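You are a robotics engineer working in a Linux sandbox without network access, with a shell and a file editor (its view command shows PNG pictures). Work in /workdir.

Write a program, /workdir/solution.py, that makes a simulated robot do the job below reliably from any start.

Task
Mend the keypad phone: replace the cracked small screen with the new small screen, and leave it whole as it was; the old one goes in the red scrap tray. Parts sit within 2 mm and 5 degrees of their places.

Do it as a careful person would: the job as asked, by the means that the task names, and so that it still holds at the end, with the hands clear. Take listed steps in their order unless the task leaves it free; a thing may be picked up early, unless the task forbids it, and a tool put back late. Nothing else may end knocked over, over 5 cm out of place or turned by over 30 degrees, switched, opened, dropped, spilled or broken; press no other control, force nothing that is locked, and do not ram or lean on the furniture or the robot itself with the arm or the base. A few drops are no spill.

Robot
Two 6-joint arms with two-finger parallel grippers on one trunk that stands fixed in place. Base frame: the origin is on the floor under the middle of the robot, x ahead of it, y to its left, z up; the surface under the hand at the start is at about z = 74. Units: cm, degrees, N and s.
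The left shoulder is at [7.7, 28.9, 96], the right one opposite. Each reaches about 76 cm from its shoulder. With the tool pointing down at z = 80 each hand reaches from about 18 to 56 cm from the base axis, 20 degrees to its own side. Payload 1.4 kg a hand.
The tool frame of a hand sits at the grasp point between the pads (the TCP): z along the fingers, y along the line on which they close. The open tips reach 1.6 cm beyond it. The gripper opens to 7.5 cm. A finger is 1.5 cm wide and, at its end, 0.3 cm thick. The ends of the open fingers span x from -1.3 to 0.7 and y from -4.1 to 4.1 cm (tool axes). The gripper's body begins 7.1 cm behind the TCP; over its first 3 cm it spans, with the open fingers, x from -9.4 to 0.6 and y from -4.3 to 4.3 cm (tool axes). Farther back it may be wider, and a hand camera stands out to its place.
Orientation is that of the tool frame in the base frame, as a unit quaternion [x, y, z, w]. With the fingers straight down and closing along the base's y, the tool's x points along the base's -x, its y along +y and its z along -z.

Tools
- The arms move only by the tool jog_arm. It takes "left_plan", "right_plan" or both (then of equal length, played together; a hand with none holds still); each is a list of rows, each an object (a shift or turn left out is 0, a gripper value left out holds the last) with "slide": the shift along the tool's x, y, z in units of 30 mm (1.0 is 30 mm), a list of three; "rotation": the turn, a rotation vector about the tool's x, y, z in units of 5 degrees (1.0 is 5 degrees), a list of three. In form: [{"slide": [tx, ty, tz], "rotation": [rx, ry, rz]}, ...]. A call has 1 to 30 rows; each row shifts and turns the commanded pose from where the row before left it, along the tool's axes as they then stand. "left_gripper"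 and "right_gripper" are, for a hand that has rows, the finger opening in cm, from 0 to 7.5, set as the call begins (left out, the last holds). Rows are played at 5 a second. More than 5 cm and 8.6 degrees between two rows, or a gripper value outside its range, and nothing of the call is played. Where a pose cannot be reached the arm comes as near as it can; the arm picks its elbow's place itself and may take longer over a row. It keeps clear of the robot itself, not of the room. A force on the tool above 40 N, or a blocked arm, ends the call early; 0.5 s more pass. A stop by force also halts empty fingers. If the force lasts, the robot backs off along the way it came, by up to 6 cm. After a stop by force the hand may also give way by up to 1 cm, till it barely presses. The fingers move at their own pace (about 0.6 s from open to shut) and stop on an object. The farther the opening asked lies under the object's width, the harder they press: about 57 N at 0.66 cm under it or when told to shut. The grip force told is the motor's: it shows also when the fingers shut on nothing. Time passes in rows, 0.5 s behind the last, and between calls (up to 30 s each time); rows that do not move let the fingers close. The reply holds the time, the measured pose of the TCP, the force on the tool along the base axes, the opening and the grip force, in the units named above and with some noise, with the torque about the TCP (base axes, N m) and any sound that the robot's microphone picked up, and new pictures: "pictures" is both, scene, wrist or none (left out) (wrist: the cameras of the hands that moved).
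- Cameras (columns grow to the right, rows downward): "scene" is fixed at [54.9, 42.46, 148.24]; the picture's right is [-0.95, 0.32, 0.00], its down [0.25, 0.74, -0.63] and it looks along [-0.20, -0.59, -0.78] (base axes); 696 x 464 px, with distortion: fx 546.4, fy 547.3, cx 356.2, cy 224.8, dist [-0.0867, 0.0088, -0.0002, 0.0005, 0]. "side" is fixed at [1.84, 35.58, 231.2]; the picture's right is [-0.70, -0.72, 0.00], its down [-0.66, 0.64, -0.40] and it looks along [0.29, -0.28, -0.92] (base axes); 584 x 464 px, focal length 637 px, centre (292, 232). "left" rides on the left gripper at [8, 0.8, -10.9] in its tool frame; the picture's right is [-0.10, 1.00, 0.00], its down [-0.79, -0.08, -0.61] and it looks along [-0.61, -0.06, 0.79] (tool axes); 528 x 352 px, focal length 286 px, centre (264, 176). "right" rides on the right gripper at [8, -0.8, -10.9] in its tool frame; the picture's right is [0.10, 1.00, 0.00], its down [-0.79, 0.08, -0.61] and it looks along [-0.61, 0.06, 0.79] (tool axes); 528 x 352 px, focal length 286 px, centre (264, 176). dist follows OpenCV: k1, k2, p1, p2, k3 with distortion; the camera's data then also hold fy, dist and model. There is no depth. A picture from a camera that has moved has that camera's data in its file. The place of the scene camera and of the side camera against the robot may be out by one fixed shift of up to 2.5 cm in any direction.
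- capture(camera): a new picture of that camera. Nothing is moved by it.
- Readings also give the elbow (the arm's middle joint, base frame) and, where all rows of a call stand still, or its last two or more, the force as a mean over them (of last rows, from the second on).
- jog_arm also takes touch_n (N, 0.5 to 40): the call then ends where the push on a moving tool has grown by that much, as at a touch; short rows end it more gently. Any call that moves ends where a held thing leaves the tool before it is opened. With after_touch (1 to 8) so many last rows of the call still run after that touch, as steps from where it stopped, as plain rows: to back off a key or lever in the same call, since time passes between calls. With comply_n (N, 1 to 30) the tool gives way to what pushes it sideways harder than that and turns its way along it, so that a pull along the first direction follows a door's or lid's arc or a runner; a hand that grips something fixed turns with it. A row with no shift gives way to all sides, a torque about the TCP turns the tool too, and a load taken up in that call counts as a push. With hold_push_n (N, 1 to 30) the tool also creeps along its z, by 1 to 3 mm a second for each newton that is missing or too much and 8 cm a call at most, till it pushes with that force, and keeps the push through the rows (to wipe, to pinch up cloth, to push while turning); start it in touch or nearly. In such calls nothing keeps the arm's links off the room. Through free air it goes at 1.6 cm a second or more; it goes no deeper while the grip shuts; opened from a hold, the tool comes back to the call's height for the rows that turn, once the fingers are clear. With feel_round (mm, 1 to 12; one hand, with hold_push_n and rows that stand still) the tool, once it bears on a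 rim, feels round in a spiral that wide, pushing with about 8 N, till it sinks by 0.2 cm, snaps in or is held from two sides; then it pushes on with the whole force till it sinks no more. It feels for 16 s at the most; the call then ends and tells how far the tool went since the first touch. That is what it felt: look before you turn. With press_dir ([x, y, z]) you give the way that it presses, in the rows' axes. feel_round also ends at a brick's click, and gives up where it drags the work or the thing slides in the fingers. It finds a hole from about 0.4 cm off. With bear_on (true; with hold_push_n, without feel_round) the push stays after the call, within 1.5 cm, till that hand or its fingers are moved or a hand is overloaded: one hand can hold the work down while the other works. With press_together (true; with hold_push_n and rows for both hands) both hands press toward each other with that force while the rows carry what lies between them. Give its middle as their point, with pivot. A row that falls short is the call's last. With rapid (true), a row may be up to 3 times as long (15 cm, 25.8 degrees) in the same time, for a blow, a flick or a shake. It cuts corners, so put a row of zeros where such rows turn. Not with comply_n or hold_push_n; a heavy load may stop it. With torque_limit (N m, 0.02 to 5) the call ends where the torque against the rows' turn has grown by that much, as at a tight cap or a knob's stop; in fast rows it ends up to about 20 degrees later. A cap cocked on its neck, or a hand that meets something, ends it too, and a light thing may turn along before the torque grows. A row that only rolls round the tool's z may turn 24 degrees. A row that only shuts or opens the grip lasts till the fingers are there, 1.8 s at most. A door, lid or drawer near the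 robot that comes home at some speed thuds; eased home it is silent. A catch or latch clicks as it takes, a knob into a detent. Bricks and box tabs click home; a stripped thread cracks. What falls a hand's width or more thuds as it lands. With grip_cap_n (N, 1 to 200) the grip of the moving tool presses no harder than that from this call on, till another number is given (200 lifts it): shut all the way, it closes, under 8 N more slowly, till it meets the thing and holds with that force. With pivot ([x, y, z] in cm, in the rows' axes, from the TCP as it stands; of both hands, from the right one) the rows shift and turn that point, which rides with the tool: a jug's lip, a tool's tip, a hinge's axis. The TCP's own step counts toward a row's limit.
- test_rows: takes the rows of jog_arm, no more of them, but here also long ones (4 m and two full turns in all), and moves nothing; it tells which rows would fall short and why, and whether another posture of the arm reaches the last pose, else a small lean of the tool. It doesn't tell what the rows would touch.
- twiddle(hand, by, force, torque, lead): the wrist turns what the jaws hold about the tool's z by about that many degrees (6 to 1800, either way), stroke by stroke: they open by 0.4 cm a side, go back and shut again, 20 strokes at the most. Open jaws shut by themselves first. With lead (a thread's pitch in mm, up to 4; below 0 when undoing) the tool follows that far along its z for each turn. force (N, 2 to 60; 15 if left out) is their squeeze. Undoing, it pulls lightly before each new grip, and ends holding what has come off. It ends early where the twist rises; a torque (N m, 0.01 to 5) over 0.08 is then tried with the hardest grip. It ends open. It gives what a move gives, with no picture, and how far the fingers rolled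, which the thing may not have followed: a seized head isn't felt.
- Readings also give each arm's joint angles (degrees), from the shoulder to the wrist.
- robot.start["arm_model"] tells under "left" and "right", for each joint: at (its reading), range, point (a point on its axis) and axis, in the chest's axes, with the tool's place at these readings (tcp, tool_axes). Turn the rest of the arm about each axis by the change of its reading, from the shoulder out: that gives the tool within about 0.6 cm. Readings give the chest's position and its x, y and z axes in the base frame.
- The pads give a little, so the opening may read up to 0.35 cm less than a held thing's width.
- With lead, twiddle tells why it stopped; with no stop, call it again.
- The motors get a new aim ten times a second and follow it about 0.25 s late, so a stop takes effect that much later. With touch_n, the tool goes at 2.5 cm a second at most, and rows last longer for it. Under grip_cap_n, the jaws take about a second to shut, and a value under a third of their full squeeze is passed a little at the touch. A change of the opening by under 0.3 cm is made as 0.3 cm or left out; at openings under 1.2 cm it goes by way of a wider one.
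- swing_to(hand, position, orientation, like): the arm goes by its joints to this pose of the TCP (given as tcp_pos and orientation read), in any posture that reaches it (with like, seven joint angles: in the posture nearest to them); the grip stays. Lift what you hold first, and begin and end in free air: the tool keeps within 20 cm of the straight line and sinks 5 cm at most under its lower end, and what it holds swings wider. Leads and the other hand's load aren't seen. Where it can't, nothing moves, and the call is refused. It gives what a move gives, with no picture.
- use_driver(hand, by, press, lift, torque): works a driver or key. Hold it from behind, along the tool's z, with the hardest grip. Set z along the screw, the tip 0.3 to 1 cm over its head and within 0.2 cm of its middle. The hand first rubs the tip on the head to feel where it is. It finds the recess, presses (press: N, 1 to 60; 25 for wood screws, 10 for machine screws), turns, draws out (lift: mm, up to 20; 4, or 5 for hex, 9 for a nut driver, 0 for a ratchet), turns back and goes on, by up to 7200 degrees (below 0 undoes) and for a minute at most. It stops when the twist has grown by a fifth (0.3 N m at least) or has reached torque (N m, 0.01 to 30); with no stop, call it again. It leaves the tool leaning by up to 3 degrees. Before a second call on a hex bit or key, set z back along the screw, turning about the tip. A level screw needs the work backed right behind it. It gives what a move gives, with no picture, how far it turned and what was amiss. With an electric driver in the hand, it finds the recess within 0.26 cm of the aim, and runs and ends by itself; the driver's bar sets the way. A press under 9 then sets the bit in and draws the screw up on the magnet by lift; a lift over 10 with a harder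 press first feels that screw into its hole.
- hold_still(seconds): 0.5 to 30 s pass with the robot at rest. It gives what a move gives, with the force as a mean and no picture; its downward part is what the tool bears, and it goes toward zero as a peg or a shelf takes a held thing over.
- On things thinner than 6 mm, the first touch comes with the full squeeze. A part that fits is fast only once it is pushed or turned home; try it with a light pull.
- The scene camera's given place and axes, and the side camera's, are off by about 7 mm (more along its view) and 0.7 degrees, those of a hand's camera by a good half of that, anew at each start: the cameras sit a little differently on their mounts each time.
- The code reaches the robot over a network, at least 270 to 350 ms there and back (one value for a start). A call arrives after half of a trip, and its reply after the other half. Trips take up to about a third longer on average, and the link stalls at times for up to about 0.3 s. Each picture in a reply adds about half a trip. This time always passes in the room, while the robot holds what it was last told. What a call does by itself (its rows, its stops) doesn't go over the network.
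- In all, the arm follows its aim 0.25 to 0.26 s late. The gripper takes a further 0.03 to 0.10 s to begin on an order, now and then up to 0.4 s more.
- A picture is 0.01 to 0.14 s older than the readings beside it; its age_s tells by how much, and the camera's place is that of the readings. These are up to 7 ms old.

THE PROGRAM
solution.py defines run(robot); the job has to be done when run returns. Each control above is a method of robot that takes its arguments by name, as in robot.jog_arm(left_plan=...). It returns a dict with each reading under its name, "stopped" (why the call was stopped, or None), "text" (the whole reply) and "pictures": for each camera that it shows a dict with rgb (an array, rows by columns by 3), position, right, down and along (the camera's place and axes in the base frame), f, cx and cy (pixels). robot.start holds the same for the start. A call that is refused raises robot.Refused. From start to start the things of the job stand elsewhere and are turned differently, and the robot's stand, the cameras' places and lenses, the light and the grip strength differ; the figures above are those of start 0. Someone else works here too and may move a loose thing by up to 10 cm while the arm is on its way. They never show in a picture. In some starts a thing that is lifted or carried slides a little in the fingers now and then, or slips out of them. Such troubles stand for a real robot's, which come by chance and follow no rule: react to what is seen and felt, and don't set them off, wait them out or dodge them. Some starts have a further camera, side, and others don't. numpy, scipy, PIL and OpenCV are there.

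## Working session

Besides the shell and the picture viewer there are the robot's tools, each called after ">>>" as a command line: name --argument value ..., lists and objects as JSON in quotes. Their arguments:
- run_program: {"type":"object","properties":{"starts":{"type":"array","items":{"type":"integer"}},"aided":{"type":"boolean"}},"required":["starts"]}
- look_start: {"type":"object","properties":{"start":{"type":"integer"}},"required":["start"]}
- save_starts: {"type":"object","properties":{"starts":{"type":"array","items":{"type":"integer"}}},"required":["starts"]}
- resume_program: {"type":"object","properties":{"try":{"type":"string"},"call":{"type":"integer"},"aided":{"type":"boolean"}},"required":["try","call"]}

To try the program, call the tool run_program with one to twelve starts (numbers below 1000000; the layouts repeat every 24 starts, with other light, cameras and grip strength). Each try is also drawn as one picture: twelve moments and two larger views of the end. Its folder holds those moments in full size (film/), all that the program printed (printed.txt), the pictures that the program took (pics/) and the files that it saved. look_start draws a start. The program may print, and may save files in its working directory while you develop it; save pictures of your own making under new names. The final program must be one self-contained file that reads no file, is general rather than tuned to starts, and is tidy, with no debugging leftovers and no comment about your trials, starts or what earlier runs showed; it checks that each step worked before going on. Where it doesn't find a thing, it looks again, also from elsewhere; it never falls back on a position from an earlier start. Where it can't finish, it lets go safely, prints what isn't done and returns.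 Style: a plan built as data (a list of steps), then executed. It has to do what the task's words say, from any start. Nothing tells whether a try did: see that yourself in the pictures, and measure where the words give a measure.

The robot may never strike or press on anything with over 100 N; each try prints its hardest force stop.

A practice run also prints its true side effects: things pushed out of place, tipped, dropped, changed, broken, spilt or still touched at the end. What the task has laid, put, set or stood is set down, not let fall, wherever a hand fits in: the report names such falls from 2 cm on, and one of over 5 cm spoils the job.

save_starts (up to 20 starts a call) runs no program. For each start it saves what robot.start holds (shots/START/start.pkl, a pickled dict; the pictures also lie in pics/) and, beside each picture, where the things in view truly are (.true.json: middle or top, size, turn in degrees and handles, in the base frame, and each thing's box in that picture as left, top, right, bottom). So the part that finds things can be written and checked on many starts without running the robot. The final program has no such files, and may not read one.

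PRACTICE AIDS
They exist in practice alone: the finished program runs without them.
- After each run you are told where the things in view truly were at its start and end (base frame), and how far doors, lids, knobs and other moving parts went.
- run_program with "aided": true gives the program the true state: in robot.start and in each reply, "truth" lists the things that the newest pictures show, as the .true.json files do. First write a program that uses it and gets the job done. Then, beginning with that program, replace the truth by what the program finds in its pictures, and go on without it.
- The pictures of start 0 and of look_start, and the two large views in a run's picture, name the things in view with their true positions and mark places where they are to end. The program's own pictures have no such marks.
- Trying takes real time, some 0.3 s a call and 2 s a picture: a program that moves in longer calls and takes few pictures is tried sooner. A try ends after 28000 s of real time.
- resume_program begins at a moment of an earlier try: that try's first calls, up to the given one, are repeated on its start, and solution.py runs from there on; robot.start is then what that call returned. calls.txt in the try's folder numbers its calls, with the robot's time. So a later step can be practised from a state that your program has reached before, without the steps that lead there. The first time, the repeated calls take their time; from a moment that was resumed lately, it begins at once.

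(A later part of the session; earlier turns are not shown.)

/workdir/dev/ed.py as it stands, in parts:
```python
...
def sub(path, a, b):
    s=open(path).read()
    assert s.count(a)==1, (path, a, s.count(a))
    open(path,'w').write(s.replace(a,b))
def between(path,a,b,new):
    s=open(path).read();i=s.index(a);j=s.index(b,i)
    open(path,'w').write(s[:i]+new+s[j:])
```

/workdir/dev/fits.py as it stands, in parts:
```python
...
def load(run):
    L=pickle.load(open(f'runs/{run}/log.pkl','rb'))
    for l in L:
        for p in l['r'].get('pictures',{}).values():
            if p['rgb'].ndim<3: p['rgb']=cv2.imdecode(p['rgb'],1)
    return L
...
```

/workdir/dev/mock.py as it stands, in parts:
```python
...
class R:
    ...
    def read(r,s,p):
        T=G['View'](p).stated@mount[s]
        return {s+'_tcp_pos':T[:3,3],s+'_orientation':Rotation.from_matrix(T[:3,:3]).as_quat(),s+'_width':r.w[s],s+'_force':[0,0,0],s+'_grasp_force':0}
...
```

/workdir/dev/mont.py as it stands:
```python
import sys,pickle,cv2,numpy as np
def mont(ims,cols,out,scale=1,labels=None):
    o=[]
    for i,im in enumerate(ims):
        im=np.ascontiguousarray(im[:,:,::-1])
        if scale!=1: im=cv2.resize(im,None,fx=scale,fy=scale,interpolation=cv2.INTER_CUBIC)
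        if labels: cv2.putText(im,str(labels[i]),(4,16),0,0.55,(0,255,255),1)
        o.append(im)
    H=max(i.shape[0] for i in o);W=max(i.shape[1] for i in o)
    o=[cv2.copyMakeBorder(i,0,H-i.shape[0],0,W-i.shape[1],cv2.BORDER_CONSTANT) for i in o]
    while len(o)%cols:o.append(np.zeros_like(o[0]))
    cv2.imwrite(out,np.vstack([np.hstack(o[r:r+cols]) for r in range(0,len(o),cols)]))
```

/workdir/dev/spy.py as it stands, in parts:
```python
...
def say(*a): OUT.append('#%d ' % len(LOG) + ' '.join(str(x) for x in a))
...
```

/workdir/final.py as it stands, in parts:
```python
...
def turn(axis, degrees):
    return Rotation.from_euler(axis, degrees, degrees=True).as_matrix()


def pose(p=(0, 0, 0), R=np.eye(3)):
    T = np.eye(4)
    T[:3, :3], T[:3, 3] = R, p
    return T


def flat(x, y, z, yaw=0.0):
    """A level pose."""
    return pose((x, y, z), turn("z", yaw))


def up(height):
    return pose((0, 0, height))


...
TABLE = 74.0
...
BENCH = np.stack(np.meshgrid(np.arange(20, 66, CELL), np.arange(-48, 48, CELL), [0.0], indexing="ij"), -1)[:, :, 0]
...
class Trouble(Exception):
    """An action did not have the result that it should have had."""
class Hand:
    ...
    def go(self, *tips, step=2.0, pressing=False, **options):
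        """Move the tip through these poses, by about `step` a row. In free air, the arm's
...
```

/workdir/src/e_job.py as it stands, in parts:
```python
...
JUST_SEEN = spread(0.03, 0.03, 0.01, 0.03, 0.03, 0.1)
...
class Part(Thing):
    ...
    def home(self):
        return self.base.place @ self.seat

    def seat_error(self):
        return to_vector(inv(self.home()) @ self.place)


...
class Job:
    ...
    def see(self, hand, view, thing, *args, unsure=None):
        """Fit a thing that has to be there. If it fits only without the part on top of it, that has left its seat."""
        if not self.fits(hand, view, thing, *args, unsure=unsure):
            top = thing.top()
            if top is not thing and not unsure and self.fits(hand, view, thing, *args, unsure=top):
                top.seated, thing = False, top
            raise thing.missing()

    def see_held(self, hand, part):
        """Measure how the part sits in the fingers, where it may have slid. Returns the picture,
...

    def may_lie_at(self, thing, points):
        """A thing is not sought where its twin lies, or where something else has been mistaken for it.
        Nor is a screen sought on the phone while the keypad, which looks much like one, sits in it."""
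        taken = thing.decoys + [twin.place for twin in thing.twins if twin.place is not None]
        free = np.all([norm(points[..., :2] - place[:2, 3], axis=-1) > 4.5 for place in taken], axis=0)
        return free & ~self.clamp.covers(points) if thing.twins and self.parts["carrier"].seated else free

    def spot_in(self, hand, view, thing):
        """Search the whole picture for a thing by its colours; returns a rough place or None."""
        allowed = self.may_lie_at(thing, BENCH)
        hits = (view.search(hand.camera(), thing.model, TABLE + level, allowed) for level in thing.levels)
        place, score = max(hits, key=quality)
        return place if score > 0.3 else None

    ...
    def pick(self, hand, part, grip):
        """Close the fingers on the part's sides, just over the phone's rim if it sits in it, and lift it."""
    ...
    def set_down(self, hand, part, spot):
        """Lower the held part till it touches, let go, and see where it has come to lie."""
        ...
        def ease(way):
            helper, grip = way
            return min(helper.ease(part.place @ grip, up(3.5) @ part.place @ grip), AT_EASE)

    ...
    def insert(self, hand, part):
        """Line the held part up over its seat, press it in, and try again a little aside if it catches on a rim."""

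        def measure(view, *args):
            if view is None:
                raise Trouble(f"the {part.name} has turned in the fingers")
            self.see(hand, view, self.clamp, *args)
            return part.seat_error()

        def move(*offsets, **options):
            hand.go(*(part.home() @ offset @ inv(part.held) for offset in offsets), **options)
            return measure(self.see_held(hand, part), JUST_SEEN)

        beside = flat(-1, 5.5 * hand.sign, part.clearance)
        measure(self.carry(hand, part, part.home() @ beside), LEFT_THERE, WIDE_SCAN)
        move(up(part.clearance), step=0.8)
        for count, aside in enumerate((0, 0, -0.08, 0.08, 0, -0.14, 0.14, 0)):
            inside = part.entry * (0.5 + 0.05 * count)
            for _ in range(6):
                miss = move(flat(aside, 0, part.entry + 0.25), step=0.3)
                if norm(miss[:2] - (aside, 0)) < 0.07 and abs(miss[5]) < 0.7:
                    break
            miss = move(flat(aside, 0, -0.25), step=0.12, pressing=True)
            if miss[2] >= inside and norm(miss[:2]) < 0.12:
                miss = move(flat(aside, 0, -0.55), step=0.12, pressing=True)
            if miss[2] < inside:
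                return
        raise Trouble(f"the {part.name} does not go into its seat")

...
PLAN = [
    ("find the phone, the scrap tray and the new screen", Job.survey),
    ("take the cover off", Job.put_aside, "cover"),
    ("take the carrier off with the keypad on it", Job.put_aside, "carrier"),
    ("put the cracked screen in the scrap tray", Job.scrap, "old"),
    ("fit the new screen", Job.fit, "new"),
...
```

View /workdir/pics/a.png

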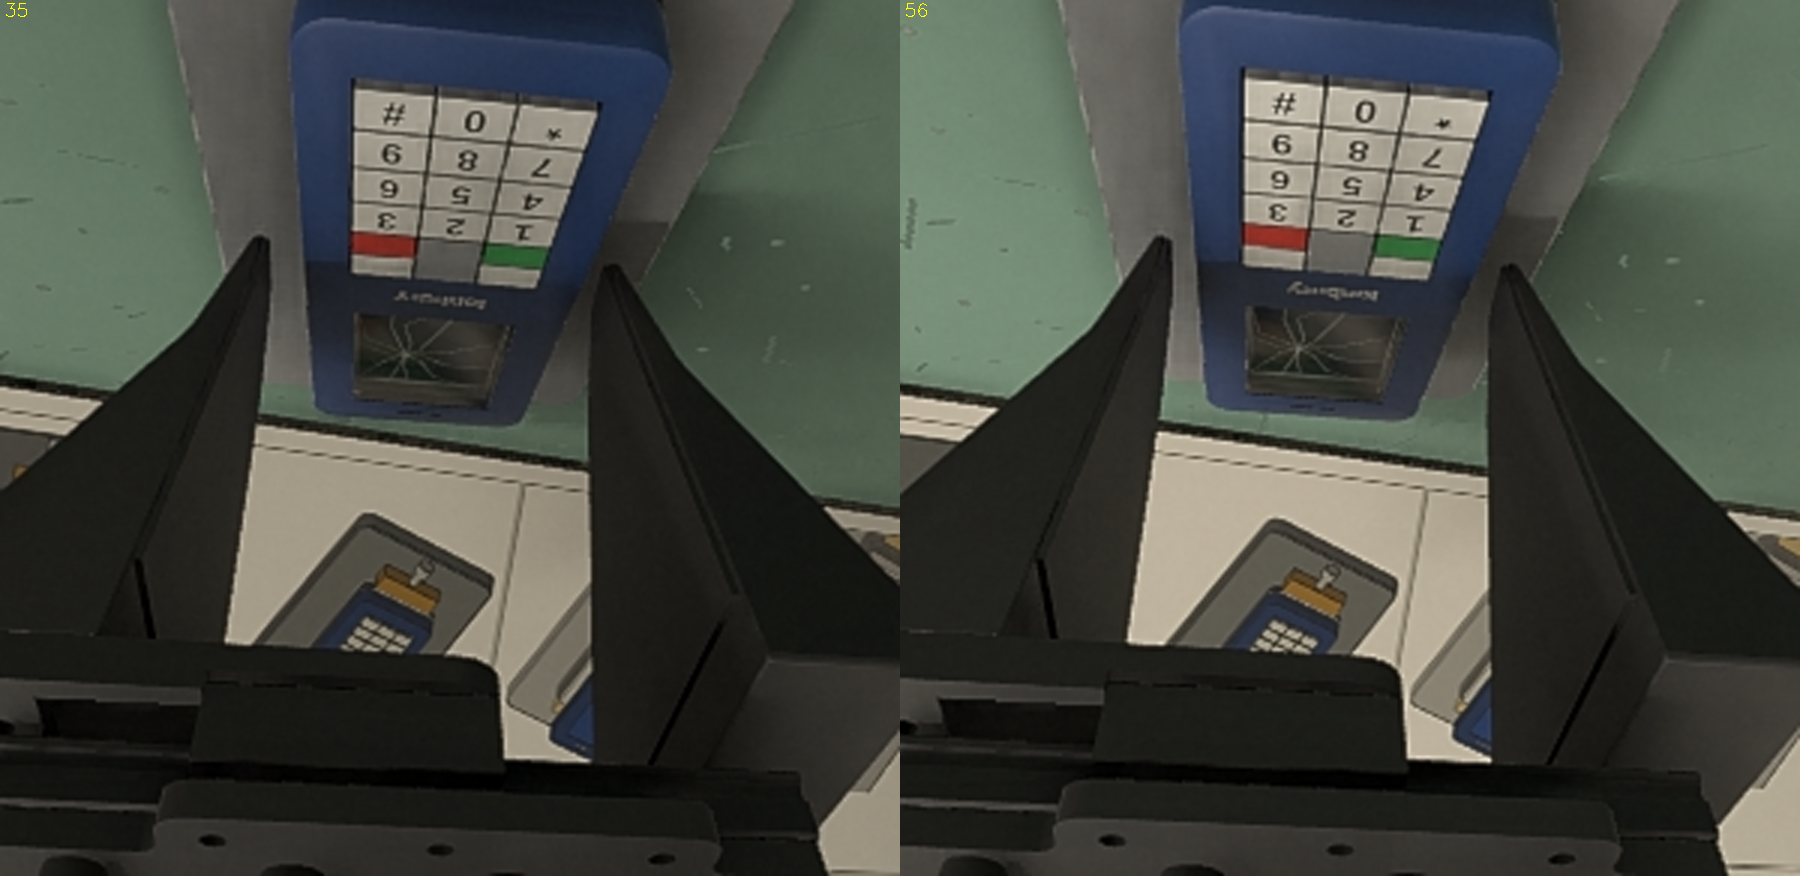

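```bash
cd /workdir && sed -n 40,70p runs/037_start236/trace.txt | cut -c1-200; cat runs/037_start236/printed.txt; python - <<'E'
import pickle,numpy as np
np.set_printoptions(precision=2,suppress=True,linewidth=200)
L=pickle.load(open('runs/037_start236/log.pkl','rb'))
for i in range(26,48):
    l=L[i]; r=l['r']
    if l['call']=='capture': continue
    kw={k:(len(v) if k.endswith('plan') else v) for k,v in l['kw'].items()}
    print(i+1,l['call'],kw,r.get('right_tcp_pos'),r.get('right_force'),r.get('right_torque'),r.get('right_width'),l['st']['right']['command'][:3,3],'pop' in r['text'])
print()
L=pickle.load(open('runs/045_start13/log.pkl','rb'))
for i in (28,29,30,45,46): print(L[i]['r']['text'],'\n')
E
```

```text
#26 see phone 0.99  at [51.7  -6.85 74.14  0.11  0.04 -2.2 ] tip/cover [-0.11 -0.32  3.69] 
#28 see phone 0.98  tip/cover [ 0.01 -0.28  1.22] 
#30 see phone 0.93  tip/cover [-0.08 -0.04 -0.09] 
#31    TEXT ['heard: pop'] [1.6, -0.1, -0.3]
#31 grip 4.72 40.5
#33 held cover 1.00  [ 0.1   0.01  0.37 -0.11 -0.42 -0.06] w 4.72 
#33 == set_down right cover 
#35 held cover 0.99  [ 0.1   0.01  0.37 -0.07 -0.42 -0.05] w 4.72 
#36    TEXT ['stopped in row 9 (right hand): the force on the tool changed by as much as was asked; the '] [0.1, -0.3, 0.4]
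#37 held cover 0.99  [ 0.09  0.01  0.37 -0.04 -0.58 -0.03] w 4.72 
#38    TEXT ['stopped in row 4 (right hand): the force on the tool changed by as much as was asked; the '] [-0.1, -0.2, 1.0]
#39 held cover 0.96  [ 0.1   0.01  0.37 -0.02 -1.07 -0.05] w 4.72 
#40    TEXT ['stopped in row 5 (right hand): the force on the tool changed by as much as was asked; the '] [-0.8, -1.1, 0.3]
#41 held cover 0.98  [ 0.1   0.01  0.36 -0.01 -1.7  -0.07] w 4.72 
#46 see cover 0.15 tip [-0.22 -0.16  4.09 -0.12  1.44 -0.06] at [ 36.56 -13.79  74.     0.     0.    -0.15] 
#46 !!TROUBLE the cover is not where it was
#46 == find cover right
#48 spot right cover [ 35.5 -14.5  75.2   0. ]
#50 spot right cover [ 35.5 -14.5  75.2   0. ]
#50 see cover 1.00 tip [-3.42 -1.69 10.54 -4.4   6.78 29.06] at [ 36.56 -13.84  74.34   5.73  -5.13  -1.12] 
#50   framed 1.00
#50 identify cover True need 0.8
#52 free [35.25 -6.5 ]
#52 == pick right carrier 
#54 see phone 0.85  at [50.37 -7.58 74.15  0.11  0.04 -2.82] tip/carrier [0.91 0.94 3.35] 
#56 see phone 0.82  tip/carrier [-0.06  0.14  1.07] 
#58 see phone 0.96  tip/carrier [0.02 0.17 0.3 ] 
#60 see phone 0.97  tip/carrier [-0.1  -0.07  0.04] 
#61 grip 3.96 57.6
#63 held carrier 0.93  [ 0.12  0.01 -0.02 -0.19  0.    0.11] w 3.96 
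#63 == set_down right carrier 
take the cover off: the cover is not where it was
fit the new screen: the new screen is not where it was
The phone is mended.
27 jog_arm {'right_plan': 5} [50.99, -6.87, 79.22] [-0.5, -0.1, 0.5] [0.02, 0.05, 0.0] 5.76 [51.05 -6.72 79.19] False
29 jog_arm {'right_plan': 5} [50.92, -6.62, 77.9] [-2.9, -0.7, 0.7] [0.01, 0.02, 0.03] 5.76 [50.98 -6.6  77.99] False
31 jog_arm {'right_plan': 7, 'grip_cap_n': 45, 'right_gripper': 0.0} [50.88, -6.62, 77.69] [1.6, -0.1, -0.3] [0.02, 0.04, 0.05] 4.72 [50.95 -6.61 77.95] True
32 jog_arm {'right_plan': 4} [50.22, -6.96, 78.19] [0.3, -0.5, -14.0] [0.07, -0.12, 0.02] 4.72 [50.89 -6.61 79.5 ] False
34 jog_arm {'right_plan': 12} [36.04, -13.63, 77.39] [-0.1, -0.1, 0.3] [0.0, 0.07, 0.01] 4.72 [ 35.34 -13.78  76.72] False
36 jog_arm {'right_plan': 16, 'touch_n': 4} [35.9, -13.62, 76.19] [0.1, -0.3, 0.4] [0.01, -0.04, -0.01] 4.72 [ 35.32 -13.79  74.29] False
38 jog_arm {'right_plan': 10, 'touch_n': 6} [35.93, -13.59, 76.18] [-0.1, -0.2, 1.0] [0.01, -0.02, -0.01] 4.72 [ 35.33 -13.79  74.29] False
40 jog_arm {'right_plan': 10, 'touch_n': 9} [35.9, -13.55, 76.17] [-0.8, -1.1, 0.3] [-0.02, 0.01, -0.04] 4.72 [ 35.33 -13.79  74.31] False
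42 jog_arm {'right_plan': 1} [35.87, -13.57, 76.27] [0.9, 0.7, -1.0] [0.0, -0.03, 0.02] 4.72 [ 35.9  -13.55  76.32] False
43 jog_arm {'right_plan': 3, 'right_gripper': 5.7} [35.87, -13.54, 76.29] [-0.5, 0.1, -0.2] [0.0, -0.02, -0.04] 5.68 [ 35.9  -13.55  76.32] False
44 jog_arm {'right_plan': 2} [35.76, -13.69, 77.28] [0.2, -0.3, -1.7] [0.0, -0.03, -0.03] 5.68 [ 35.88 -13.54  77.3 ] False
45 jog_arm {'right_plan': 4} [35.81, -13.7, 79.73] [0.5, 0.9, -0.2] [0.0, -0.04, -0.02] 5.68 [ 35.77 -13.68  79.8 ] False
47 jog_arm {'right_plan': 8, 'right_gripper': 7.5} [30.77, -16.58, 87.39] [1.6, 0.2, 0.1] [0.01, -0.03, 0.02] 7.52 [ 30.51 -16.7   87.33] False

clock: 52.5
left_tcp_pos: [27.25, 28.44, 95.86]
left_orientation: [0.004, 0.978, 0.012, 0.207]
left_force: [0.8, 0.5, 0.5]
left_mean force: [-0.14, -0.14, -0.05]
left_torque: [0.0, -0.03, -0.04]
left_width: 7.49
left_grasp_force: 0.1
left_joint angles: [6.1, -26.0, 0.0, 130.0, 52.3, 93.7, 4.8]
left_elbow: [-3.51, 31.0, 119.71]
right_tcp_pos: [50.6, -5.18, 79.27]
right_orientation: [-0.02, 0.973, 0.0, 0.231]
right_force: [1.6, 2.7, 3.1]
right_mean force: [1.38, 1.91, 2.39]
right_torque: [-0.28, 0.17, 0.04]
right_width: 4.67
right_grasp_force: 50.0
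right_joint angles: [31.2, 49.4, 0.0, 78.5, 28.7, 103.0, 26.2]
right_elbow: [24.81, -18.61, 113.2]
right joints allow a turn about the tool's z of: [90.0, -150.0]
chest position: [0.0, 0.0, 96.01]
chest axes: [[1.0, 0.0, 0.0], [0.0, 1.0, 0.0], [0.0, 0.0, 1.0]] 

clock: 54.3
left_tcp_pos: [27.25, 28.44, 95.86]
left_orientation: [0.004, 0.978, 0.012, 0.207]
left_force: [1.2, -0.8, -1.0]
left_torque: [0.01, -0.01, -0.01]
left_width: 7.49
left_grasp_force: 0.1
left_joint angles: [6.1, -26.0, 0.0, 130.0, 52.3, 93.7, 4.8]
left_elbow: [-3.51, 31.0, 119.71]
right_tcp_pos: [49.95, -5.52, 79.9]
right_orientation: [-0.021, 0.976, -0.005, 0.218]
right_force: [2.2, 2.8, -13.7]
right_torque: [0.11, -0.33, 0.02]
right_width: 4.67
right_grasp_force: 49.4
right_joint angles: [31.1, 48.5, 0.0, 78.2, 31.4, 102.8, 26.2]
right_elbow: [24.59, -18.69, 113.5]
right joints allow a turn about the tool's z of: [90.0, -150.0]
chest position: [0.02, 0.0, 96.01]
chest axes: [[1.0, 0.0, -0.0002], [0.0, 1.0, 0.0], [0.0002, 0.0, 1.0]] 

clock: 56.2
left_tcp_pos: [27.25, 28.44, 95.86]
left_orientation: [0.004, 0.978, 0.012, 0.207]
left_force: [-0.7, -0.5, 0.4]
left_torque: [0.01, -0.01, 0.01]
left_width: 7.49
left_grasp_force: 0.1
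left_joint angles: [6.1, -26.0, 0.0, 130.0, 52.3, 93.7, 4.8]
left_elbow: [-3.51, 31.0, 119.71]
right_tcp_pos: [49.75, -5.51, 79.24]
right_orientation: [-0.022, 0.977, -0.005, 0.213]
right_force: [-2.7, -2.5, 4.9]
right_torque: [0.23, -0.1, 0.02]
right_width: 4.67
right_grasp_force: 49.6
right_joint angles: [31.2, 49.1, 0.0, 78.5, 31.0, 102.5, 26.3]
right_elbow: [24.8, -18.61, 113.3]
right joints allow a turn about the tool's z of: [90.0, -150.0]
chest position: [-0.02, 0.0, 96.01]
chest axes: [[1.0, 0.0, 0.0002], [0.0, 1.0, 0.0], [-0.0002, 0.0, 1.0]] 

clock: 79.7
left_tcp_pos: [27.25, 28.44, 95.86]
left_orientation: [0.004, 0.978, 0.012, 0.207]
left_force: [-0.3, 1.5, -0.4]
left_mean force: [0.02, 0.0, 0.0]
left_torque: [0.0, 0.0, 0.02]
left_width: 7.49
left_grasp_force: 0.1
left_joint angles: [6.1, -26.0, 0.0, 130.0, 52.3, 93.7, 4.8]
left_elbow: [-3.51, 31.0, 119.71]
right_tcp_pos: [49.67, -5.37, 79.32]
right_orientation: [-0.022, 0.973, -0.002, 0.231]
right_force: [-1.5, -0.7, 0.3]
right_mean force: [-0.94, -1.29, 1.15]
right_torque: [0.09, -0.01, 0.0]
right_width: 4.67
right_grasp_force: 50.0
right_joint angles: [31.6, 47.5, 0.0, 81.9, 27.3, 103.3, 26.2]
right_elbow: [24.3, -18.7, 113.81]
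right joints allow a turn about the tool's z of: [90.0, -150.0]
chest position: [0.0, 0.0, 96.01]
chest axes: [[1.0, 0.0, 0.0], [0.0, 1.0, 0.0], [0.0, 0.0, 1.0]] 

clock: 81.5
left_tcp_pos: [27.25, 28.45, 95.86]
left_orientation: [0.004, 0.978, 0.012, 0.207]
left_force: [0.7, -0.6, -0.4]
left_torque: [-0.01, 0.01, -0.02]
left_width: 7.49
left_grasp_force: 0.0
left_joint angles: [6.1, -26.0, 0.0, 130.0, 52.3, 93.7, 4.8]
left_elbow: [-3.51, 31.0, 119.71]
right_tcp_pos: [49.75, -5.38, 80.96]
right_orientation: [-0.022, 0.973, -0.002, 0.231]
right_force: [-1.0, -0.6, -1.5]
right_torque: [0.02, -0.01, 0.0]
right_width: 4.67
right_grasp_force: 50.5
right_joint angles: [31.6, 46.0, 0.0, 80.5, 30.2, 103.3, 26.3]
right_elbow: [23.9, -19.01, 114.3]
right joints allow a turn about the tool's z of: [90.0, -150.0]
chest position: [0.0, 0.0, 96.01]
chest axes: [[1.0, 0.0, 0.0], [0.0, 1.0, 0.0], [0.0, 0.0, 1.0]]
heard: pop 
```

```bash
cd /workdir && sed -n 293,324p runs/045_start8/trace.txt | cut -c1-200; python - <<'E'
import pickle,numpy as np
np.set_printoptions(precision=2,suppress=True,linewidth=200)
L=pickle.load(open('runs/045_start8/log.pkl','rb'))
for i in range(318,334):
    l=L[i]; r=l['r']
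    kw={k:(len(v) if k.endswith('plan') else v) for k,v in l['kw'].items()}
    tr=[(t['name'][:12],t['centre'],t['yaw'],t['tilt']) for t in r.get('truth',[]) if 'centre' in t and t['name']=='keypad']
    print(i+1,l['call'],kw,r.get('right_tcp_pos'),r.get('right_force'),r.get('right_width'),r.get('stopped'),tr)
E
```

```text
#303 == put_aside keypad
#303 == pick right keypad 
#305 see keypad 1.00 tip [-0.6   0.22  3.59 -0.22 -0.06  0.2 ] at [ 37.48 -21.5   73.95  -0.     0.    -0.46] true [36.5, -21.0, 74.3] -2.0 0
#307 see keypad 1.00 tip [ 0.13 -0.07  1.22  0.09 -0.29 -0.06] at [ 37.48 -21.5   73.95  -0.    -0.    -0.47] true [36.5, -21.0, 74.3] -2.0 0
#309 see keypad 1.00 tip [ 0.16 -0.07  0.19  0.19 -0.44  0.04] at [ 37.47 -21.48  73.95  -0.    -0.    -0.47] true [36.5, -21.0, 74.3] -2.0 0
#311 see keypad 0.99 tip [ 0.04 -0.1   0.01  0.04  0.15 -0.03] at [ 37.47 -21.47  73.94  -0.    -0.    -0.47] true [36.5, -21.0, 74.3] -2.0 0
#312 grip 2.99 29.1
#314 held keypad 0.97  [ 0.06  0.01  0.04  0.04 -0.23  0.13] w 2.99 true [36.4, -21.2, 75.7] -2.0 1
#314 == insert right keypad
#316 held keypad 0.91  [ 0.05  0.    0.04 -0.02 -0.39  0.17] w 2.99 true [47.2, -11.4, 79.1] 0.0 0
#316 see phone 0.94  at [51.37 -6.12 74.01 -0.01  0.05  1.52] keypad [-1.19 -5.36  1.63  0.44  0.01  0.21] F [-1.6, -0.3, -0.3] 
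#318 held keypad 0.97  [ 0.05  0.    0.04 -0.06 -0.43  0.2 ] w 2.99 true [48.5, -6.0, 79.0] 0.0 1
#318 see phone 0.91  keypad [ 0.14  0.02  1.55 -0.07  0.03  0.26] F [-1.6, -1.1, 0.0] 
#320 held keypad 0.97  [ 0.05  0.    0.04 -0.1  -0.45  0.21] w 2.99 true [48.3, -6.0, 77.6] 0.0 1
#320 see phone 0.88  keypad [-0.07 -0.03  0.17 -0.07  0.29  0.04] F [-1.0, -0.9, 0.8] 
#322 held keypad 0.96  [ 0.05  0.    0.04 -0.12 -0.5   0.22] w 2.99 true [48.4, -6.0, 77.7] 0.0 1
#322 see phone 0.94  keypad [ 0.01  0.02  0.26 -0.11  0.12  0.1 ] F [1.3, 1.0, -1.7] 
#324 held keypad 0.96  [ 0.04  0.    0.04 -0.14 -0.5   0.22] w 2.99 true [48.4, -6.0, 77.5] 0.0 1
#324 see phone 0.74  keypad [-0.    0.01  0.04 -0.05  0.05  0.1 ] F [-0.8, -0.3, 2.6] 
#326 held keypad 0.96  [ 0.04  0.    0.04 -0.16 -0.49  0.21] w 2.99 true [48.4, -6.0, 77.4] 0.0 0
#326 see phone 0.59  keypad [ 0.04  0.03 -0.02  0.16 -0.22  0.08] F [-0.3, 0.3, 7.5] 
#329    TEXT ['stopped in row 2 (right hand): the held thing left the tool; the commanded pose is now the'] [0.1, -0.7, 0.2]
#329 !!TROUBLE the right hand was stopped: stopped in row 2 (right hand): the held thing left the tool; the commanded pose is now the measured one
#331 see phone 0.94  
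#331 see keypad 1.00 tip [-0.05  0.04  3.15  0.22  0.16  0.01] seat [ 0.02 -0.05 -0.01  0.05  0.01 -0.15] true [48.4, -6.0, 77.4] 0.0 0
#331 == pick right cover 
#333 see cover 1.00 tip [ 0.08  0.72  3.67  0.35 -0.32  0.83] at [ 36.18 -14.7   74.     0.     0.01  -0.79] true [35.3, -14.4, 74.5] -2.0 0
#335 see cover 0.98 tip [-0.18  0.13  1.29 -0.08 -0.01  0.26] at [ 36.19 -14.71  74.     0.     0.01  -0.77] true [35.3, -14.4, 74.5] -2.0 0
#337 see cover 0.96 tip [ 0.05 -0.01  0.08 -0.16 -0.03  0.12] at [ 36.18 -14.71  74.     0.     0.01  -0.78] true [35.3, -14.4, 74.5] -2.0 0
#338 grip 4.67 45.8
#340 held cover 1.00  [-0.08  0.01 -0.07  0.28  0.05 -0.09] w 4.67 true [35.3, -14.5, 76.2] -2.0 0
#340 == insert right cover
319 jog_arm {'right_plan': 5} [48.1, -6.24, 79.05] [-1.0, -0.9, 0.8] 2.99 None [('keypad', [48.3, -6.0, 77.6], -90.0, 1)]
320 capture {'camera': 'right'} None None None None [('keypad', [48.3, -6.0, 77.6], -90.0, 1)]
321 jog_arm {'right_plan': 1} [48.23, -6.23, 79.16] [1.3, 1.0, -1.7] 2.99 None [('keypad', [48.4, -6.0, 77.7], -90.0, 1)]
322 capture {'camera': 'right'} None None None None [('keypad', [48.4, -6.0, 77.7], -90.0, 1)]
323 jog_arm {'right_plan': 5} [48.16, -6.24, 78.89] [-0.8, -0.3, 2.6] 2.99 None [('keypad', [48.4, -6.0, 77.5], -90.0, 1)]
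324 capture {'camera': 'right'} None None None None [('keypad', [48.4, -6.0, 77.5], -90.0, 1)]
325 jog_arm {'right_plan': 3} [48.15, -6.2, 78.78] [-0.3, 0.3, 7.5] 2.99 None [('keypad', [48.4, -6.0, 77.4], -90.0, 0)]
326 capture {'camera': 'right'} None None None None [('keypad', [48.4, -6.0, 77.4], -90.0, 0)]
327 jog_arm {'right_plan': 1} [48.15, -6.12, 78.85] [-0.3, -0.6, 2.2] 2.99 None [('keypad', [48.5, -5.9, 77.4], -90.0, 0)]
328 jog_arm {'right_plan': 3, 'right_gripper': 3.5} [48.17, -6.14, 78.84] [-0.2, 1.1, 0.6] 3.57 None [('keypad', [48.4, -6.0, 77.4], -90.0, 0)]
329 jog_arm {'right_plan': 2} [48.21, -6.25, 79.72] [0.1, -0.7, 0.2] 3.48 stopped in row 2 (right hand): the held thing left the tool; the commanded pose is now the measured one [('keypad', [48.4, -6.0, 77.4], -90.0, 0)]
330 jog_arm {'right_plan': 4} [48.16, -6.19, 82.09] [1.7, 0.2, 0.1] 3.48 None [('keypad', [48.4, -6.0, 77.4], -90.0, 0)]
331 capture {'camera': 'right'} None None None None [('keypad', [48.4, -6.0, 77.4], -90.0, 0)]
332 jog_arm {'right_plan': 11, 'right_gripper': 5.800000000000001} [35.18, -14.0, 79.33] [-0.7, -0.9, 0.2] 5.8 None [('keypad', [48.4, -6.0, 77.4], -90.0, 0)]
333 capture {'camera': 'right'} None None None None [('keypad', [48.4, -6.0, 77.4], -90.0, 0)]
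334 jog_arm {'right_plan': 5} [34.97, -14.67, 76.98] [0.1, -0.4, 0.9] 5.8 None [('keypad', [48.4, -6.0, 77.4], -90.0, 0)]
```

```bash
cd /workdir && for f in runs/04[345]*/trace.txt; do echo -n "$f: "; grep -E "see phone [0-9.]+ +(at.*)?keypad \[" $f | awk '{printf "%s ", $4}'; echo; done | grep -E ": [0-9]"; python dev/fits.py 045_start8:324+326 0,352,100,440 3
```

```text
runs/043_start0/trace.txt: 0.87 0.98 0.97 0.81 0.98 0.98 0.82 
runs/043_start1/trace.txt: 0.87 0.91 0.97 0.92 0.89 0.89 0.94 0.85 0.88 0.90 0.89 0.89 0.91 0.89 0.87 
runs/043_start2/trace.txt: 0.88 1.00 0.93 0.96 0.91 0.93 0.95 0.94 0.74 0.76 
runs/043_start3/trace.txt: 0.88 0.98 0.98 0.98 0.78 
runs/043_start4/trace.txt: 0.88 0.91 0.96 0.99 0.87 0.90 0.85 0.90 0.95 0.89 0.90 0.89 0.95 0.96 0.97 0.95 0.90 0.88 0.93 0.95 0.88 0.93 0.94 0.97 0.95 0.89 0.94 0.98 0.99 0.99 0.93 0.95 0.87 0.87 0.95 0.99 0.97 0.94 0.86 0.89 0.91 0.96 0.89 0.88 0.95 0.97 0.94 0.87 0.97 0.70 0.90 0.88 0.88 0.90 0.92 0.88 0.90 0.90 0.91 0.88 0.92 0.95 0.96 0.97 0.93 0.90 0.86 0.94 0.93 0.95 0.85 0.90 0.88 0.95 0.91 0.85 0.93 0.86 0.88 0.88 0.96 0.90 
runs/043_start5/trace.txt: 0.88 0.95 0.95 0.97 0.94 0.97 0.90 0.94 0.97 0.89 0.93 0.87 0.87 
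runs/043_start6/trace.txt: 0.89 0.93 0.92 0.94 0.92 0.94 0.94 0.94 0.92 0.78 0.91 0.92 0.96 0.95 0.94 
runs/043_start7/trace.txt: 0.88 0.87 0.96 0.97 0.95 0.97 0.95 0.97 0.93 0.90 0.78 0.96 0.96 0.97 
runs/045_start10/trace.txt: 0.95 0.94 0.91 0.90 0.90 0.97 0.80 0.82 0.91 0.96 0.87 
runs/045_start11/trace.txt: 0.90 0.96 0.96 0.93 0.97 0.81 0.88 
runs/045_start13/trace.txt: 0.99 0.97 0.97 0.97 0.98 0.79 
runs/045_start14/trace.txt: 0.90 0.96 0.95 0.92 
runs/045_start15/trace.txt: 0.91 0.95 0.96 0.91 0.75 
runs/045_start8/trace.txt: 0.94 0.91 0.88 0.94 0.74 0.59 
runs/045_start9/trace.txt: 0.91 0.96 0.80 0.95 1.00 0.99 0.76 
```

View /workdir/pics/a.png

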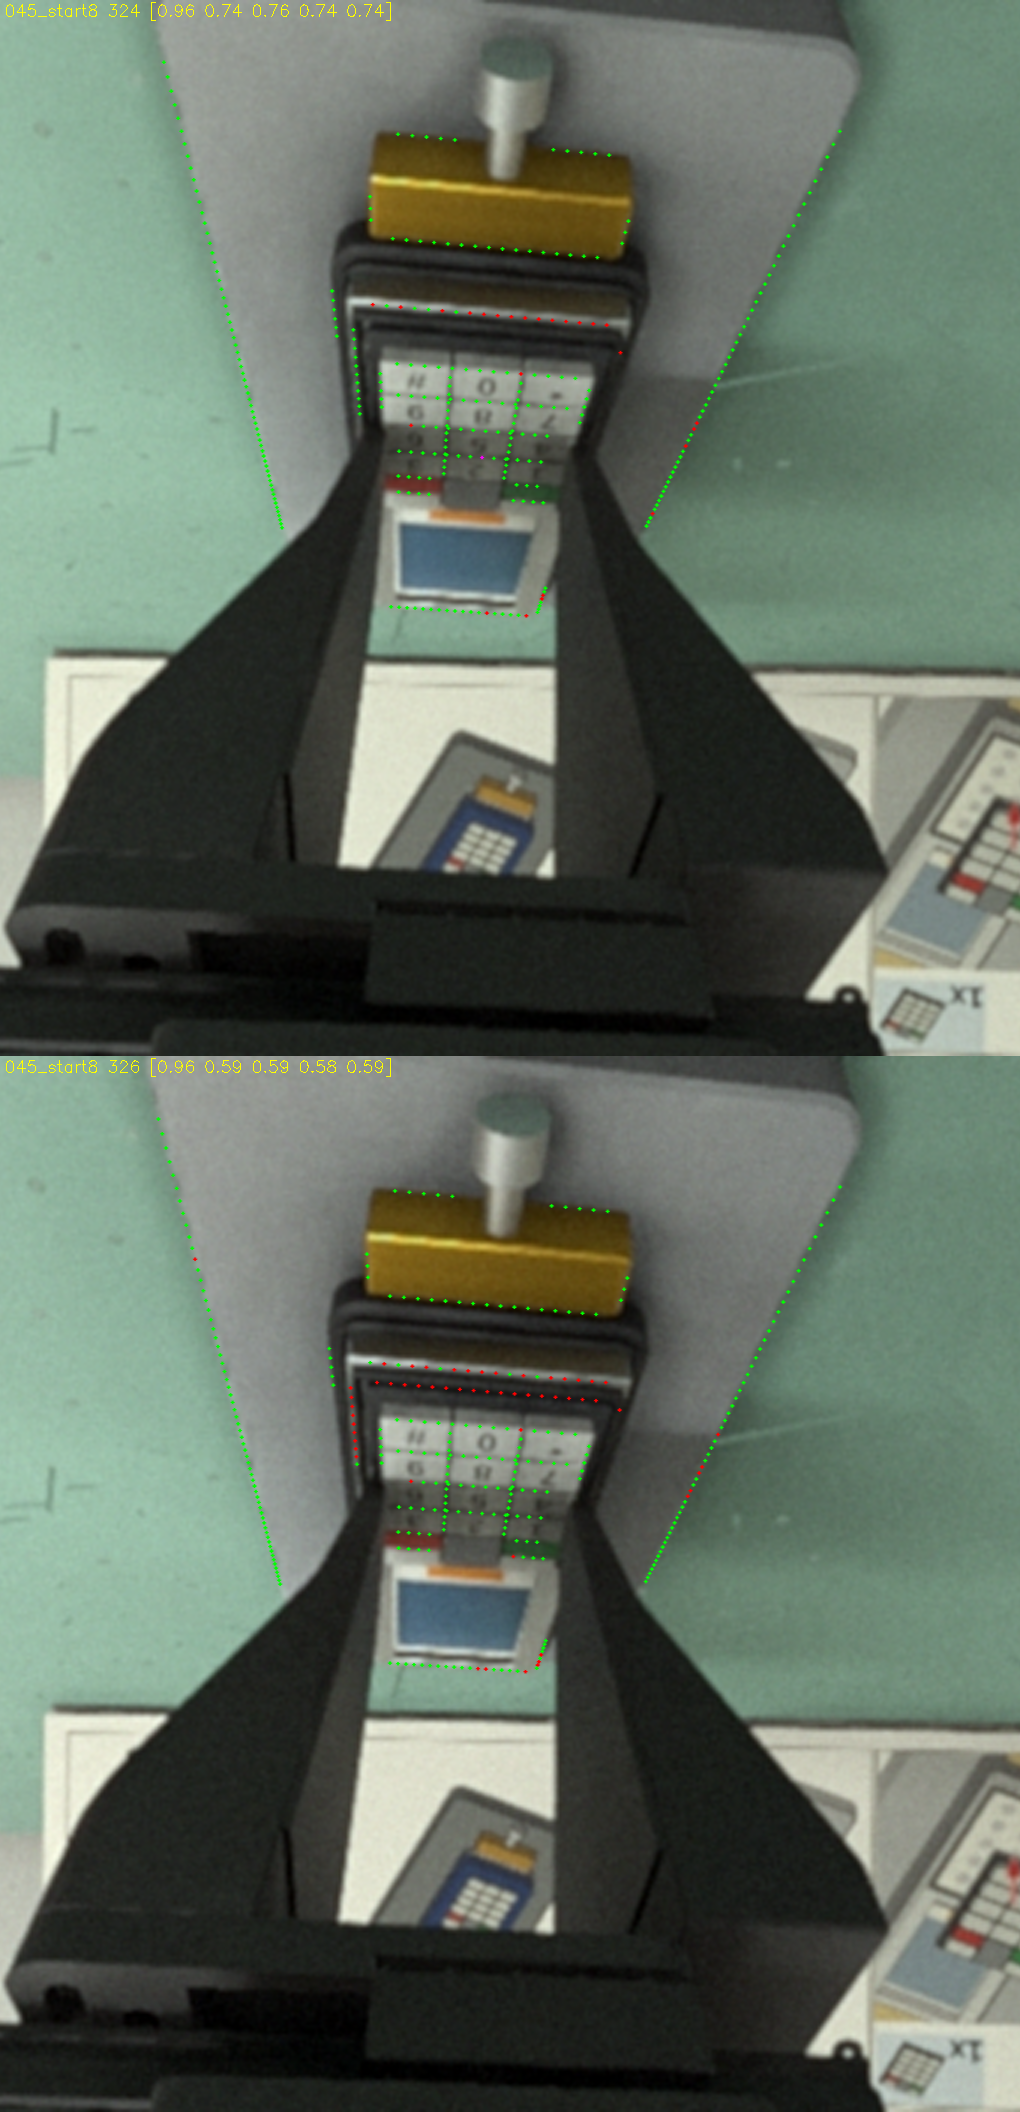

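```bash
cd /workdir && rm -rf src_v045 && cp -r src src_v045 && python - <<'E'
exec(open('dev/ed.py').read())
sub(J,'''    def may_lie_at(self, thing, points):
''','''    def may_lie_at(self, thing, points, decoys=()):
''')
sub(J,'''taken = thing.decoys + [twin.place for twin in thing.twins if twin.place is not None]''','''taken = [*decoys, *(twin.place for twin in thing.twins if twin.place is not None)]''')
sub(J,'''allowed = self.may_lie_at(thing, BENCH)''','''allowed = self.may_lie_at(thing, BENCH, thing.decoys)''')
between(J,'''        def measure(view, *args):''','''        beside = flat(''','''        def measure(view, *args, **options):
            if view is None:
                raise Trouble(f"the {part.name} has turned in the fingers")
            self.see(hand, view, self.clamp, *args, **options)
            return part.seat_error()

        def move(offset, unsure=None, **options):
            hand.go(part.home() @ offset @ inv(part.held), **options)
            return measure(self.see_held(hand, part), JUST_SEEN, unsure=unsure)

        def press(aside, depth):
            return move(flat(aside, 0, -depth), unsure=part.base, step=0.12, pressing=True)

''')
sub(J,'''miss = move(flat(aside, 0, -0.25), step=0.12, pressing=True)''','''miss = press(aside, 0.25)''')
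sub(J,'''miss = move(flat(aside, 0, -0.55), step=0.12, pressing=True)''','''miss = press(aside, 0.55)''')
E
grep -n "def insert" -A34 src/e_job.py
cat > dev/nearlay.py <<'E'
# dev only: after a part has been laid aside, the hand moves it close to the robot and forgets that it did
plain_aside = Job.put_aside
MOVED = {}
def put_aside(j, name):
    plain_aside(j, name)
    hand = j.worker
    rng = np.random.default_rng(zlib.crc32(hand.robot.start['pictures']['left']['rgb'].tobytes()))
    which = ('cover', 'carrier')[rng.integers(2)]
    if name == which and name not in MOVED:
        MOVED[name] = 1
        part = j.parts[name]
        was = part.place.copy()
        grip = part.grip @ pose(R=turn('y', 30))
        for x in np.arange(25.0 + rng.random() * 2, 33, 0.5):
            spot = flat(x, was[1, 3] + rng.uniform(-3, 3), TABLE, rng.uniform(-15, 15))
            if hand.ease(spot @ grip, up(3.5) @ spot @ grip): break
        say('STAGE', name, 'from', was[:2, 3], 'to', spot[:2, 3])
        print('staged', name, spot[:2, 3].round(1))
        j.pick(hand, part, grip)
        j.set_down(hand, part, spot)
        part.place = was
Job.put_aside = put_aside
PLAN[:] = [(t, put_aside if s.__name__ == 'put_aside' else s, *a) for t, s, *a in PLAN]
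E
./mk.sh dev/spy.py dev/nearlay.py && echo ok
```

```text
353:    def insert(self, hand, part):
354-        """Line the held part up over its seat, press it in, and try again a little aside if it catches on a rim."""
355-
356-        def measure(view, *args, **options):
357-            if view is None:
358-                raise Trouble(f"the {part.name} has turned in the fingers")
359-            self.see(hand, view, self.clamp, *args, **options)
360-            return part.seat_error()
361-
362-        def move(offset, unsure=None, **options):
363-            hand.go(part.home() @ offset @ inv(part.held), **options)
364-            return measure(self.see_held(hand, part), JUST_SEEN, unsure=unsure)
365-
366-        def press(aside, depth):
367-            return move(flat(aside, 0, -depth), unsure=part.base, step=0.12, pressing=True)
368-
369-        beside = flat(-1, 5.5 * hand.sign, part.clearance)
370-        measure(self.carry(hand, part, part.home() @ beside), LEFT_THERE, WIDE_SCAN)
371-        move(up(part.clearance), step=0.8)
372-        for count, aside in enumerate((0, 0, -0.08, 0.08, 0, -0.14, 0.14, 0)):
373-            inside = part.entry * (0.5 + 0.05 * count)
374-            for _ in range(6):
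375-                miss = move(flat(aside, 0, part.entry + 0.25), step=0.3)
376-                if norm(miss[:2] - (aside, 0)) < 0.07 and abs(miss[5]) < 0.7:
377-                    break
378-            miss = press(aside, 0.25)
379-            if miss[2] >= inside and norm(miss[:2]) < 0.12:
380-                miss = press(aside, 0.55)
381-            if miss[2] < inside:
382-                return
383-        raise Trouble(f"the {part.name} does not go into its seat")
384-
385-    def check_seat(self, hand, part, height):
386-        """See that the part sits in its place, no more than `height` too high."""
387-        view = hand.look()
ok
```

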